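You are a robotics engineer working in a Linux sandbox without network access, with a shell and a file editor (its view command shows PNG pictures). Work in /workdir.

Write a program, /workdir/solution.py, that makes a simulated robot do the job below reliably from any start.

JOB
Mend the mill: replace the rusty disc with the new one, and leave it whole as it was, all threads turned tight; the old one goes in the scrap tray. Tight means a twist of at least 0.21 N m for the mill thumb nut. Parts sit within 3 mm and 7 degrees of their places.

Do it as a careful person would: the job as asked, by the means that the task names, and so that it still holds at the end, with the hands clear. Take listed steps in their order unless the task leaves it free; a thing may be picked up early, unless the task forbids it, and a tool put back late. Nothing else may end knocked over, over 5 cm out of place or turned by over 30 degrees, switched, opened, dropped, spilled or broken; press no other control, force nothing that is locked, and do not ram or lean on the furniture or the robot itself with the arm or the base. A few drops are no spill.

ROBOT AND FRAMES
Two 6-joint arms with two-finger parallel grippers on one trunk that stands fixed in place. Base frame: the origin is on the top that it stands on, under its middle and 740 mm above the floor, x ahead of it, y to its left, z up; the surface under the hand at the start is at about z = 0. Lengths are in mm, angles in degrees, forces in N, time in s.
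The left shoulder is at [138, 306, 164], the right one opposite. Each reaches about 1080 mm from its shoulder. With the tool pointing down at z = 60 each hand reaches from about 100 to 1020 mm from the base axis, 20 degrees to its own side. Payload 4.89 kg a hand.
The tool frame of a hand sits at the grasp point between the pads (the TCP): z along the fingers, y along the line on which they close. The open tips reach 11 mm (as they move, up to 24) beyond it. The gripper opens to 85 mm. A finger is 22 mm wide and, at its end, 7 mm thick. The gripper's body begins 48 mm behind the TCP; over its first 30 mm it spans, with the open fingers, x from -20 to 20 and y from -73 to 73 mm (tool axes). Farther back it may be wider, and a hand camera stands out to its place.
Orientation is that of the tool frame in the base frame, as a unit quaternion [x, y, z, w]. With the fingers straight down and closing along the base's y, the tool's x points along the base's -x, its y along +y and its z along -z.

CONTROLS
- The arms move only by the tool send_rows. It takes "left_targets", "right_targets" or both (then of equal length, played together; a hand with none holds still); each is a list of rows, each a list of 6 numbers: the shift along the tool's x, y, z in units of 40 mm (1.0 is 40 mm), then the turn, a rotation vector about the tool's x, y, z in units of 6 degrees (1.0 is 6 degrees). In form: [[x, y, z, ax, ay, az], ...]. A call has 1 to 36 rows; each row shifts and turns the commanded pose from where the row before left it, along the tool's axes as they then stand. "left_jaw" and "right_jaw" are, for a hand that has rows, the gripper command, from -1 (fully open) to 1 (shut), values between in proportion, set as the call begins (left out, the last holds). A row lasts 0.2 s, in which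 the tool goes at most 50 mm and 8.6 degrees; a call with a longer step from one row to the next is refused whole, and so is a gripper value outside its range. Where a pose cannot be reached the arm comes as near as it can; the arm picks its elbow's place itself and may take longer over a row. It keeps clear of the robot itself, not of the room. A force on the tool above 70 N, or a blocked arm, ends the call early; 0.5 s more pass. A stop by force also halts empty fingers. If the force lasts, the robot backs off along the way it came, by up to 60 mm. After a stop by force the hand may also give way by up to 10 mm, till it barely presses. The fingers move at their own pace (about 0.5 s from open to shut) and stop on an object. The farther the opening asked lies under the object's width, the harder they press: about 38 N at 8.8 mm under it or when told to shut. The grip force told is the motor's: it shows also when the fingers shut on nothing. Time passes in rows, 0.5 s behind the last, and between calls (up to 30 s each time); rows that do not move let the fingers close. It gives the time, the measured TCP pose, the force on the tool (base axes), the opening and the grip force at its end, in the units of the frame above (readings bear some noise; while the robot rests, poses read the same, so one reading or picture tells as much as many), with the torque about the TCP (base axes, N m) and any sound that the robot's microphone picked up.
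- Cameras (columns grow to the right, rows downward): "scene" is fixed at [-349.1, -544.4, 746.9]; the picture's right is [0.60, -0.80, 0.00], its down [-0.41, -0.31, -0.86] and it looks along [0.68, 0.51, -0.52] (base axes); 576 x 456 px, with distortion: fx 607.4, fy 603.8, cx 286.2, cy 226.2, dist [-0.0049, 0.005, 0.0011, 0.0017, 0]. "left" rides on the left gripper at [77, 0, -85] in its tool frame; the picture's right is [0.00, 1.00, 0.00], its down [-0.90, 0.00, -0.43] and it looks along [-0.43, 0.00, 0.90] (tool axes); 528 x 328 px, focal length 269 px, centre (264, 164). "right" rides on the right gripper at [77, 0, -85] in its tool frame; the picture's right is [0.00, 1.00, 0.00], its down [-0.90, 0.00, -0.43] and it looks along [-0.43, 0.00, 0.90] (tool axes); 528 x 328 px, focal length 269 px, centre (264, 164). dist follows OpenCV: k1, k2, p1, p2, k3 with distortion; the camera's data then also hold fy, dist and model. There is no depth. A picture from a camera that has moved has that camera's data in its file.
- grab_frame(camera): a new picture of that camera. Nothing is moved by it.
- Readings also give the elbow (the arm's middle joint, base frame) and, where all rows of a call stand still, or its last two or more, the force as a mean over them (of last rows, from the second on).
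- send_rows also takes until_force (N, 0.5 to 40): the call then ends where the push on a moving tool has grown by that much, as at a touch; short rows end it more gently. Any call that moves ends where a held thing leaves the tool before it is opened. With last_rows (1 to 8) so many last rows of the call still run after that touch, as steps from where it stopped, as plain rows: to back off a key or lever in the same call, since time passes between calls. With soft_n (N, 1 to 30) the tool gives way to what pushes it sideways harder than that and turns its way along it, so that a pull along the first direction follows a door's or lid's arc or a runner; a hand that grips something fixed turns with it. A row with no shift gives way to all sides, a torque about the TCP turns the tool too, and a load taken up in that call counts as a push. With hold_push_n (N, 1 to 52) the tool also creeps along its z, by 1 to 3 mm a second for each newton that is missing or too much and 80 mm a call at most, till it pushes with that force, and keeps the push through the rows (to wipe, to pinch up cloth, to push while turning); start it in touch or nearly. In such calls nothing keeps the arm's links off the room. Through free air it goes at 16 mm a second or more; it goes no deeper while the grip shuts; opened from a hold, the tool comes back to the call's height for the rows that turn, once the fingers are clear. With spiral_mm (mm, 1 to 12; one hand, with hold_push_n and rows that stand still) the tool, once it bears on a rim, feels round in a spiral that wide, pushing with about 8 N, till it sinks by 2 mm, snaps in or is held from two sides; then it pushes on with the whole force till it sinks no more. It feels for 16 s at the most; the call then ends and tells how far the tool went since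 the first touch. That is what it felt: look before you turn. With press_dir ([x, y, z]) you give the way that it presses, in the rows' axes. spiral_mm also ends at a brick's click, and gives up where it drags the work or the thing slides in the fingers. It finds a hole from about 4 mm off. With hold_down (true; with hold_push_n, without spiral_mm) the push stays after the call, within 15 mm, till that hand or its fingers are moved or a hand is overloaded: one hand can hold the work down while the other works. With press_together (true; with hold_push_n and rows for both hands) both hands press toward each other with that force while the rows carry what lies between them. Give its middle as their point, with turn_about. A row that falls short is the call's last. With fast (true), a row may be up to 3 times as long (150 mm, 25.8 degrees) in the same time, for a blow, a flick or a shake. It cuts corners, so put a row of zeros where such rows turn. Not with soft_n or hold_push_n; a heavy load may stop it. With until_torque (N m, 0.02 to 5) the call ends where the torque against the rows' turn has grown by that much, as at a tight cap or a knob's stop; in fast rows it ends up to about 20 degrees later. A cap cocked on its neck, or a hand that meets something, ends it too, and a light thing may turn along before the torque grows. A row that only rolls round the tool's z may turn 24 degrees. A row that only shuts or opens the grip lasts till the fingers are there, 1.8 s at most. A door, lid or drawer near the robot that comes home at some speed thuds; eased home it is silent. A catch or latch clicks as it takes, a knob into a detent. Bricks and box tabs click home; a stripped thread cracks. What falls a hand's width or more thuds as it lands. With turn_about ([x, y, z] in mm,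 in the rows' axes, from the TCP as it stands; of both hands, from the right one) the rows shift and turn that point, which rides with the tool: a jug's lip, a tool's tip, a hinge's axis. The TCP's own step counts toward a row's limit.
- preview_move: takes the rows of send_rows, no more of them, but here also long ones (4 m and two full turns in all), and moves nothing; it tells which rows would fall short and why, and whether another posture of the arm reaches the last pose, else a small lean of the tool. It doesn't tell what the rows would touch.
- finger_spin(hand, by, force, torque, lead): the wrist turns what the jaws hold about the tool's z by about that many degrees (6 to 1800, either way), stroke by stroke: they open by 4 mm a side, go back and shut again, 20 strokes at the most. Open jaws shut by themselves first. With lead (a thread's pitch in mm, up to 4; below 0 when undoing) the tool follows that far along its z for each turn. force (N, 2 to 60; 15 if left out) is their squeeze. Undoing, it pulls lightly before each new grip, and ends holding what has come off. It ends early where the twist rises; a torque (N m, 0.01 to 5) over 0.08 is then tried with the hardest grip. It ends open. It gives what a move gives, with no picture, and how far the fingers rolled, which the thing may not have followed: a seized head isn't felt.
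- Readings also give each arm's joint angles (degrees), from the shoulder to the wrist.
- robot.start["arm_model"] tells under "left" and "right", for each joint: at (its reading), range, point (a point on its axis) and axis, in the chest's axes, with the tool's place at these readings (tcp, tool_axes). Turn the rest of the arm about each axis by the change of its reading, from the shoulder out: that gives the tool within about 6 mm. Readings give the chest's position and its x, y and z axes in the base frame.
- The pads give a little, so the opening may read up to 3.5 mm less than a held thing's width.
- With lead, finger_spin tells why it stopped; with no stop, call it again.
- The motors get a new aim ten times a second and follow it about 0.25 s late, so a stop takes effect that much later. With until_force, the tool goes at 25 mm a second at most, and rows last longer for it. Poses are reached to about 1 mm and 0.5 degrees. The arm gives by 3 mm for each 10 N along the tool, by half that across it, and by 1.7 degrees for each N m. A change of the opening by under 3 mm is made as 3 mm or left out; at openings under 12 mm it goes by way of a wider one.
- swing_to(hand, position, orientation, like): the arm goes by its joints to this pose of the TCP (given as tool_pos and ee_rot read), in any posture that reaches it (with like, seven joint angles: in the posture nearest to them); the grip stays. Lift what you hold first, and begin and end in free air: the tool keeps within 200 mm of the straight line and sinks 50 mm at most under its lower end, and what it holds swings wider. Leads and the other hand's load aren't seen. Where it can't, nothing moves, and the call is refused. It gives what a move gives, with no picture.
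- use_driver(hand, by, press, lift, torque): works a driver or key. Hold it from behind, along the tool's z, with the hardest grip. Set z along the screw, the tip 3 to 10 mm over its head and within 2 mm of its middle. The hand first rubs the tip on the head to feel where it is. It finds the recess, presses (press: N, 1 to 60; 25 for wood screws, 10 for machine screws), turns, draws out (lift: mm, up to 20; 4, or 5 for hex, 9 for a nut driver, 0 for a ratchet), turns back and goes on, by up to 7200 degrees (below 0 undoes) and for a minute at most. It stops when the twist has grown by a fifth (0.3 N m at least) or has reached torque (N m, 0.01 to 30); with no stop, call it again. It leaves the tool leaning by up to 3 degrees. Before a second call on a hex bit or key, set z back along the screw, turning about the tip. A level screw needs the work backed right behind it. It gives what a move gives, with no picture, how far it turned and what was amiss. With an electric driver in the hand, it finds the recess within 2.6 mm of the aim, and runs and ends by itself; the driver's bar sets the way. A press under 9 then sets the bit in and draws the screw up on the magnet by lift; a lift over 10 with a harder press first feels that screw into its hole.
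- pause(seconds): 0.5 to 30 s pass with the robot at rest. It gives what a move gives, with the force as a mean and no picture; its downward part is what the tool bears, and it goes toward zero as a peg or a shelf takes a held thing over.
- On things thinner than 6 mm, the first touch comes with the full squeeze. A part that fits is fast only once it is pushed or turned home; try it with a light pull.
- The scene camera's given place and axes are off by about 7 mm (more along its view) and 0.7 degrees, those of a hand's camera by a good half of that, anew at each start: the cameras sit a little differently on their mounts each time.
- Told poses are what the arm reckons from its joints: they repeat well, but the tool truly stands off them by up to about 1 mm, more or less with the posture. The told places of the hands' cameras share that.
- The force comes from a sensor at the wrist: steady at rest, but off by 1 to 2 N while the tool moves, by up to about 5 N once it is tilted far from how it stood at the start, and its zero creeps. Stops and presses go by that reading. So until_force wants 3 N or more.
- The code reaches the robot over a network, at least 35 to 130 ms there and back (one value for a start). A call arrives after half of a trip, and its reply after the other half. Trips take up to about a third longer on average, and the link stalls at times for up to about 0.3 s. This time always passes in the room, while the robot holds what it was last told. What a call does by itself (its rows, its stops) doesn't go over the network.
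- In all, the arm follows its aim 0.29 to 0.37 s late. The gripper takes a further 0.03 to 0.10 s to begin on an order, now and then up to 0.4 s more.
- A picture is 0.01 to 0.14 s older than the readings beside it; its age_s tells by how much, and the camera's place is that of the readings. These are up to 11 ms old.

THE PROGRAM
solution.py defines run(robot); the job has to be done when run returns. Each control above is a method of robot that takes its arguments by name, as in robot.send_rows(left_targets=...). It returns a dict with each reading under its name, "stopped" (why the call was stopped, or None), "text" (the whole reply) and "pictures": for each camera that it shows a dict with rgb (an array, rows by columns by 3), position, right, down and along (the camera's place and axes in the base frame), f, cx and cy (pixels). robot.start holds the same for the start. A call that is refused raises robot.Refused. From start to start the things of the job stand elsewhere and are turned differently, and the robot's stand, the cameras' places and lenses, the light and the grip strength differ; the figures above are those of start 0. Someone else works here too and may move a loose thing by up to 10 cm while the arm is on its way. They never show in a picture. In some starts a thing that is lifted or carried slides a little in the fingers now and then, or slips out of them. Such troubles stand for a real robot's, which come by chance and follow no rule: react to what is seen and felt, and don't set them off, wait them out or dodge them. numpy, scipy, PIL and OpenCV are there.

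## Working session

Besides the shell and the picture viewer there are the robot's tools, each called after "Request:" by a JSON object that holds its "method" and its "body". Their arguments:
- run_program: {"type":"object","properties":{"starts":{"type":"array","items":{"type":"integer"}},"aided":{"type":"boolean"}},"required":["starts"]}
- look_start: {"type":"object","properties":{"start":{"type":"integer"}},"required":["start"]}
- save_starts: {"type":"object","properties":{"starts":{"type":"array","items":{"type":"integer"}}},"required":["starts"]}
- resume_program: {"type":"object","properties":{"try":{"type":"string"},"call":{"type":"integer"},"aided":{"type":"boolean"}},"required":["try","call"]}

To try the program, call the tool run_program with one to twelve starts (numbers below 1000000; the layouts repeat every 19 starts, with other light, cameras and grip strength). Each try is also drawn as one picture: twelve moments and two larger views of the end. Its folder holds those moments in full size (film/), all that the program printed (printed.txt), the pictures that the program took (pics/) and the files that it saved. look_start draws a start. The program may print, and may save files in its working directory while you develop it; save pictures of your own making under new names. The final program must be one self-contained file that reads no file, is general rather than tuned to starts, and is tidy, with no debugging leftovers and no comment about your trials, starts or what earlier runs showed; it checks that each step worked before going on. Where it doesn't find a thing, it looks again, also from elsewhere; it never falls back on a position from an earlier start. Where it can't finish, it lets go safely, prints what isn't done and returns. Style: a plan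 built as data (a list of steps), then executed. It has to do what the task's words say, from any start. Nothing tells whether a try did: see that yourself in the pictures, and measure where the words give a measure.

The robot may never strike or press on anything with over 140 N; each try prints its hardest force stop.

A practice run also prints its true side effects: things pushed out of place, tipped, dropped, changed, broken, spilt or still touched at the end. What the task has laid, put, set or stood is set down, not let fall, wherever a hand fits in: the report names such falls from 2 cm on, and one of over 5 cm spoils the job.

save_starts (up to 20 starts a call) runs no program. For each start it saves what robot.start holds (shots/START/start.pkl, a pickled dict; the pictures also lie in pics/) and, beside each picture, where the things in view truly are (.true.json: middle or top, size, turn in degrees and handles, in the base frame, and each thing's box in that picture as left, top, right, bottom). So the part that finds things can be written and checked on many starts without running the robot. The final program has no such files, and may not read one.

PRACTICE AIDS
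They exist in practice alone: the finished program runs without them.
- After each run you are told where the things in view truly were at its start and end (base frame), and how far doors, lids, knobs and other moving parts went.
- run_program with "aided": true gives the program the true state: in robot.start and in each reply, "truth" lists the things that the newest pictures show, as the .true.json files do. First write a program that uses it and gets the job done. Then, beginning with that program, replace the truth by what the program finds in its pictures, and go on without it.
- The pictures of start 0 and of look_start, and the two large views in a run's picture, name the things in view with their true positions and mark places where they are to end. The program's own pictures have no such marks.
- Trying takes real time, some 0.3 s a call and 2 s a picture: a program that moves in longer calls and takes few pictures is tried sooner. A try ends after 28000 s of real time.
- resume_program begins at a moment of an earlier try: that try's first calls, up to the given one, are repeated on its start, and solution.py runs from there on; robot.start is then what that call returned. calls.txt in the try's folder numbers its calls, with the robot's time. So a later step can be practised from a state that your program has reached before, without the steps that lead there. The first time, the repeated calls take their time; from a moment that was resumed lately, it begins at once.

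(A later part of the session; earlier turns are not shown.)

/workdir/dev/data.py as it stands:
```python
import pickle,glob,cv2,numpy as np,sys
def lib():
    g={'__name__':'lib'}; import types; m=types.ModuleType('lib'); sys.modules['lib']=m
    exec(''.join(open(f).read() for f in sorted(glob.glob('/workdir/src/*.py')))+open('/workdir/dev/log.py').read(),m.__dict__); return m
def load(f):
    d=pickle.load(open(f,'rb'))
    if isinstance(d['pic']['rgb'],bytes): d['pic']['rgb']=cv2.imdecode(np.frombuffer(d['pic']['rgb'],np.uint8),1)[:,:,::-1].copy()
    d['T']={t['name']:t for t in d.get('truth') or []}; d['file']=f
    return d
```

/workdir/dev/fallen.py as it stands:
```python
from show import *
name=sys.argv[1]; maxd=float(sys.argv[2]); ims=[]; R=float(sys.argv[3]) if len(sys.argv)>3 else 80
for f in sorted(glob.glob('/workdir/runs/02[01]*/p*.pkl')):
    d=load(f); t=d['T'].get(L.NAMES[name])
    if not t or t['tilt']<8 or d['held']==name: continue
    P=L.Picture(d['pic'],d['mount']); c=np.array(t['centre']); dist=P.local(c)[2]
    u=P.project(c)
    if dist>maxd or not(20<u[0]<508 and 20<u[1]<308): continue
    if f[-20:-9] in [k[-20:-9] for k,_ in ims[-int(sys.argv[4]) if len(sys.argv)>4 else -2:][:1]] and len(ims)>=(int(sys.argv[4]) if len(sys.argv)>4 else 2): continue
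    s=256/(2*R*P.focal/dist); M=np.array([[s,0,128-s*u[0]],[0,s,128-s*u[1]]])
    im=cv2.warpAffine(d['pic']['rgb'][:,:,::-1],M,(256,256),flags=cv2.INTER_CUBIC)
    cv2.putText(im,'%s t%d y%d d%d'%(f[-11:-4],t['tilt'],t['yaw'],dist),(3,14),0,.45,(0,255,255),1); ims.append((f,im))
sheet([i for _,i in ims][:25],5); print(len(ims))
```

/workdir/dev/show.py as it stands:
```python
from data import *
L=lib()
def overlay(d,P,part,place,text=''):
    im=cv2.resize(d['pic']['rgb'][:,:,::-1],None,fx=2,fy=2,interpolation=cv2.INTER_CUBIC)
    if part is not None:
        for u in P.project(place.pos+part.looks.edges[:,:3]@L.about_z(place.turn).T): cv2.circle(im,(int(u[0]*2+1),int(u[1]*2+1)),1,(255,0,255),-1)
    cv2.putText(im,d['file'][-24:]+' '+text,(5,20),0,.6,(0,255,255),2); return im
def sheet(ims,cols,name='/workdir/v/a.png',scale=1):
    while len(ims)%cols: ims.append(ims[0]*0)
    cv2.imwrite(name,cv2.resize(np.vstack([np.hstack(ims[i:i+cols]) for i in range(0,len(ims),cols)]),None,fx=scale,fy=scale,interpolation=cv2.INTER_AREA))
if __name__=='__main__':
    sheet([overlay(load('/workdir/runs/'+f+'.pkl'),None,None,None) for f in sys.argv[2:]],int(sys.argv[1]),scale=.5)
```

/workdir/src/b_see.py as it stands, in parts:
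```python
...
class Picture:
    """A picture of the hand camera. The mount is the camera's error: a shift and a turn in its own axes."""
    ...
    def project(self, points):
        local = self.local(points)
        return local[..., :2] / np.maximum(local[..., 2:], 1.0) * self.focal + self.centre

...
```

View /workdir/v/a.png

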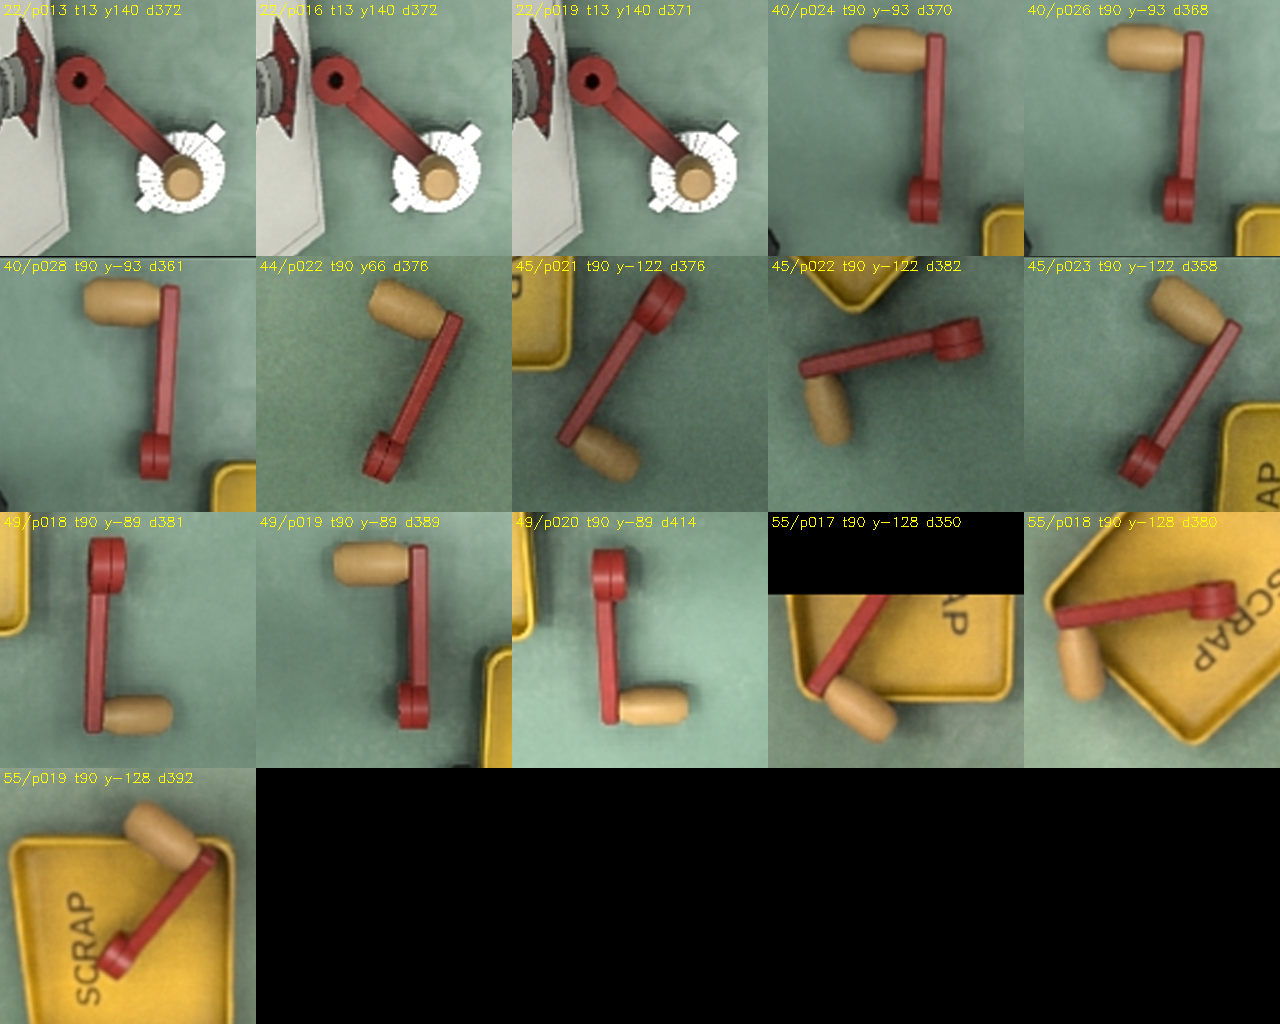

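```bash
cd /workdir/dev && python3 fallen.py auger 450 55 3 && cp ../v/a.png ../v/a1.png && python3 fallen.py hopper 520 110 4 && cp ../v/a.png ../v/a2.png && python3 fallen.py "thumb nut" 420 35 2 && cp ../v/a.png ../v/a3.png && python3 -c "
import cv2,numpy as np
a=[cv2.imread('../v/a%d.png'%k) for k in (1,2,3)]
print([x.shape for x in a])"
```

```text
18
16
20
[(1024, 1280, 3), (1024, 1280, 3), (1024, 1280, 3)]
```

View /workdir/v/a1.png

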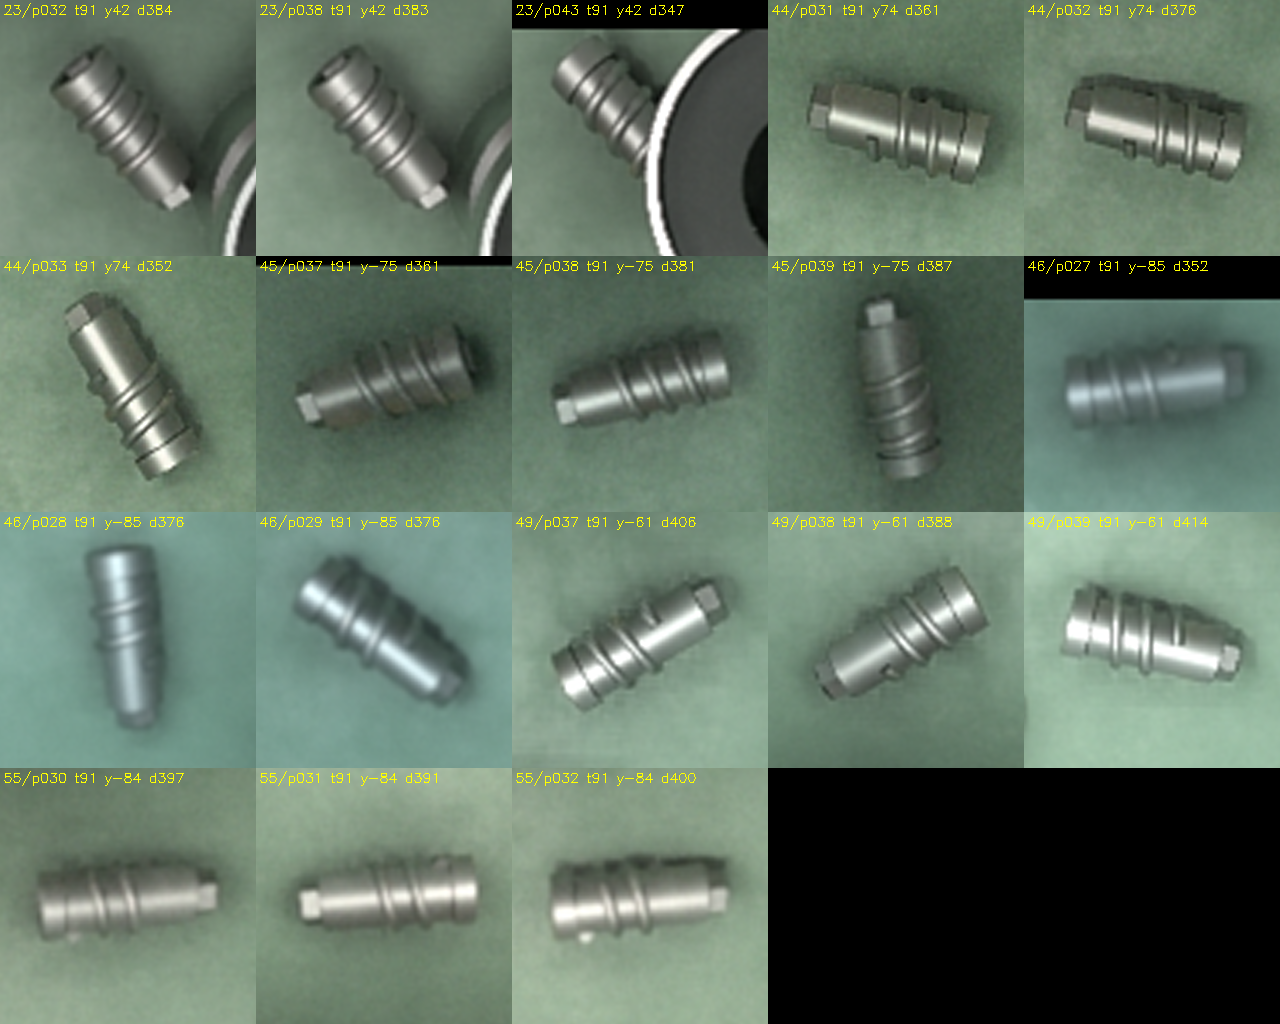

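View /workdir/v/a2.png

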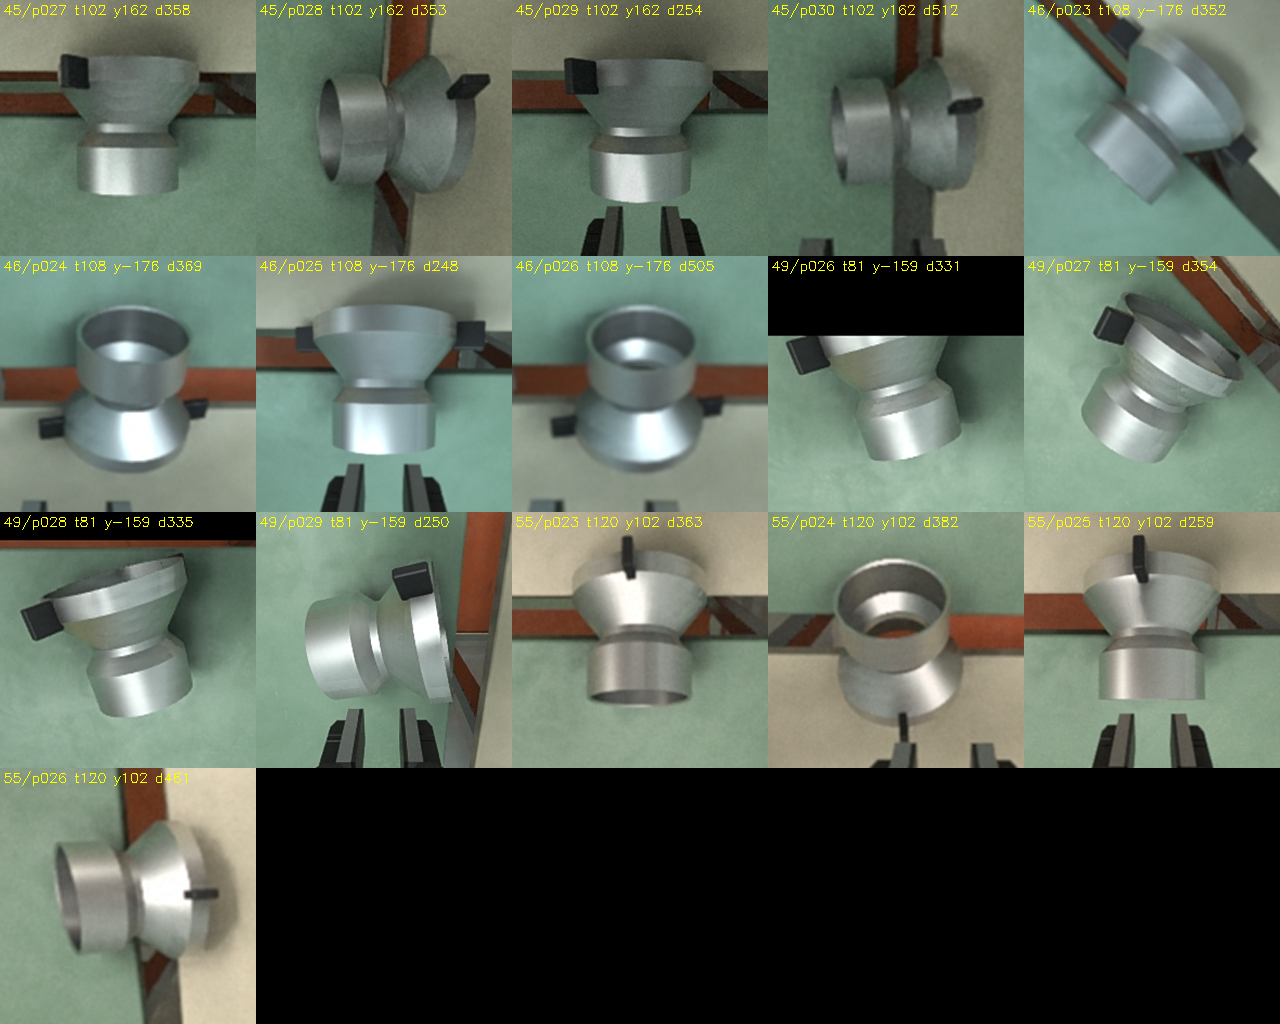

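View /workdir/v/a3.png

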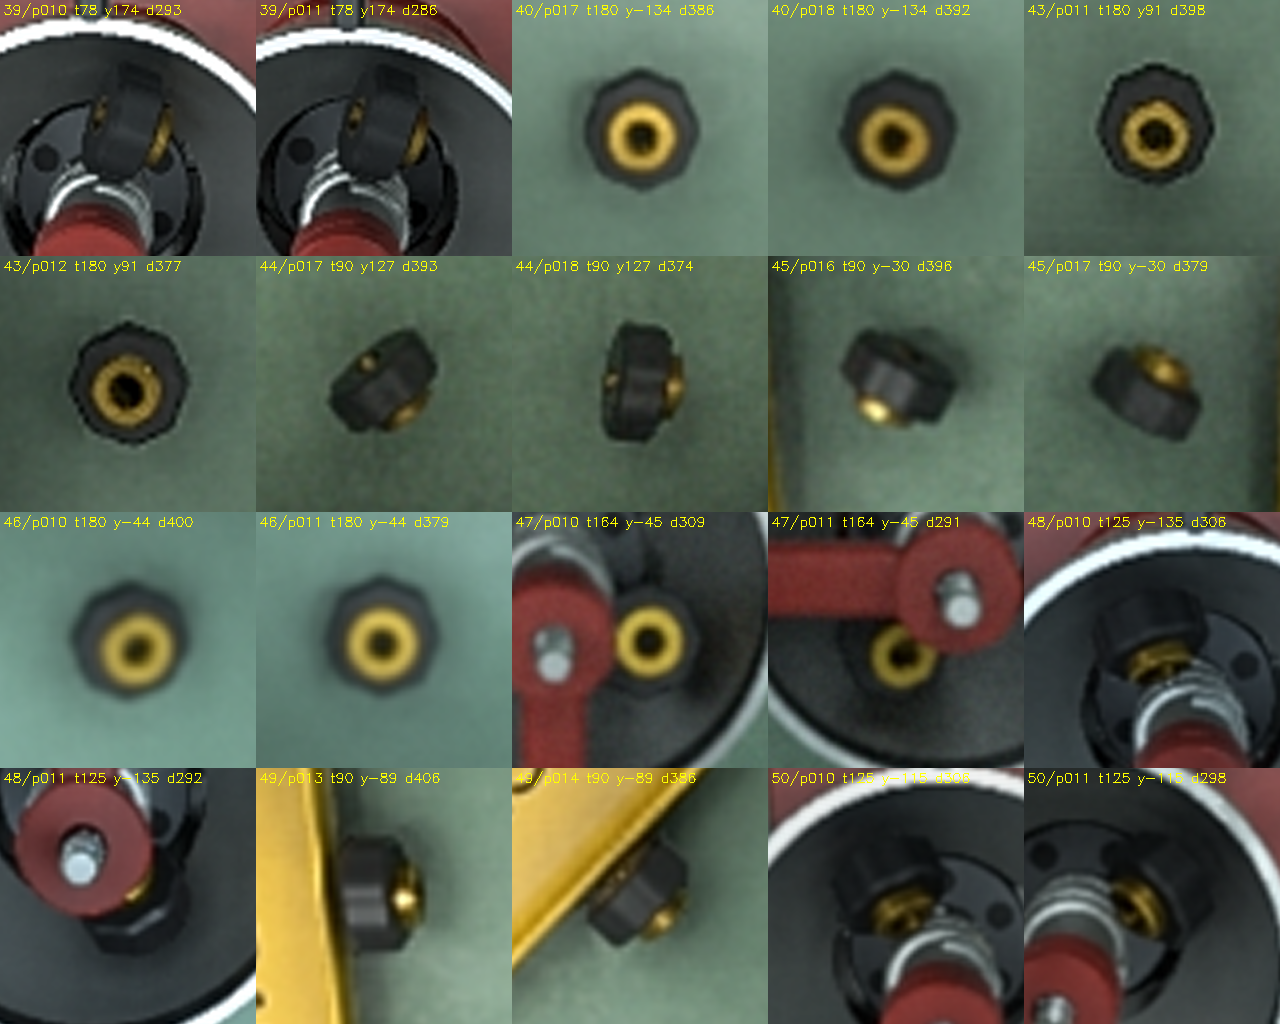

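```bash
cd /workdir/dev && cat > wall.py <<'E'
from show import *
ims=[]
for f in sys.argv[1:]:
    d=load('/workdir/runs/'+f+'.pkl'); P=L.Picture(d['pic'],d['mount']); m=d['mill'][0]
    im=overlay(d,P,None,None,str(np.round(P.position-m)))
    for k,c in ((400,(0,0,255)),(450,(255,0,0)),(500,(0,255,255))):
        for y in range(-700,700,25):
            u=P.project(m+(k,y,0)); cv2.circle(im,(int(u[0]*2),int(u[1]*2)),2,c,-1)
    for x in range(-300,500,25):
        for y,c in ((600,(0,0,255)),(650,(255,0,0))):
            u=P.project(m+(x,y,0)); cv2.circle(im,(int(u[0]*2),int(u[1]*2)),2,c,-1)
    ims.append(im)
sheet(ims,2,scale=.7)
E
python3 wall.py 020_start19/p007 020_start19/p008 020_start31/p008 020_start25/p008; grep -h SLIDE ../runs/01[89]*/log.txt ../runs/020*/log.txt | awk '{v=$NF; if (v<-3||v>3) print}' | sort | uniq | head -30; grep -h "LOCATE crank" ../runs/020_start22/log.txt | head -12
```

```text
   # SLIDE crank -12.9
   # SLIDE crank -3.1
   # SLIDE crank -3.6
   # SLIDE crank -3.8
   # SLIDE crank -4.0
   # SLIDE hopper -4.2
   # SLIDE hopper -4.5
   # SLIDE new disc -19.1
   # SLIDE new disc -3.8
   # SLIDE new disc -4.4
   # SLIDE thumb nut -3.6
   # SLIDE thumb nut 3.8
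   # LOCATE crank q 0.12 at [ 200.9 -122.9] 102 reach 150 known 65.6 101.3 err [-189.6  152.6    1. ] -128.5 tilt 13
   # LOCATE crank q 0.40 at [ 389.3 -275.7] 227 reach 450 known 274.1 -132.9 err [-1.2 -0.2  1. ] -2.8 tilt 13
   # LOCATE crank q 0.54 at [ 388.7 -273.8] 229 reach 150 known 272.2 -131.1 err [-1.8  1.8  1. ] -0.9 tilt 13
   # LOCATE crank q 0.17 at [270.1 -15. ] 5 reach 450 known 67.5 4.6 err [-120.3  260.5    1. ] 134.8 tilt 13
   # LOCATE crank q 0.39 at [ 390.1 -275.8] 230 reach 450 known 274.7 -130.4 err [-0.3 -0.2  1. ] -0.2 tilt 13
   # LOCATE crank q 0.54 at [ 388.9 -274. ] 229 reach 150 known 272.5 -131.1 err [-1.6  1.6  1. ] -0.9 tilt 13
   # LOCATE crank q 0.17 at [271.1  11.2] 5 reach 450 known 87.8 5.2 err [-119.4  286.7    1. ] 135.4 tilt 13
   # LOCATE crank q 0.27 at [ 386.4 -275.8] 226 reach 450 known 272.3 -134.2 err [-4.1 -0.2  1. ] -4.0 tilt 13
   # LOCATE crank q 0.54 at [ 388.7 -273.4] 229 reach 150 known 271.8 -130.9 err [-1.8  2.2  1. ] -0.8 tilt 13
   # LOCATE crank q 0.12 at [ 201.2 -123. ] 101 reach 150 known 65.6 101.1 err [-189.3  152.6    1. ] -128.8 tilt 13
   # LOCATE crank q 0.39 at [ 389.2 -275.5] 228 reach 450 known 273.9 -132.4 err [-1.3  0.1  1. ] -2.2 tilt 13
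   # LOCATE crank q 0.54 at [ 388.8 -273.7] 229 reach 150 known 272.2 -130.9 err [-1.7  1.9  1. ] -0.8 tilt 13
```

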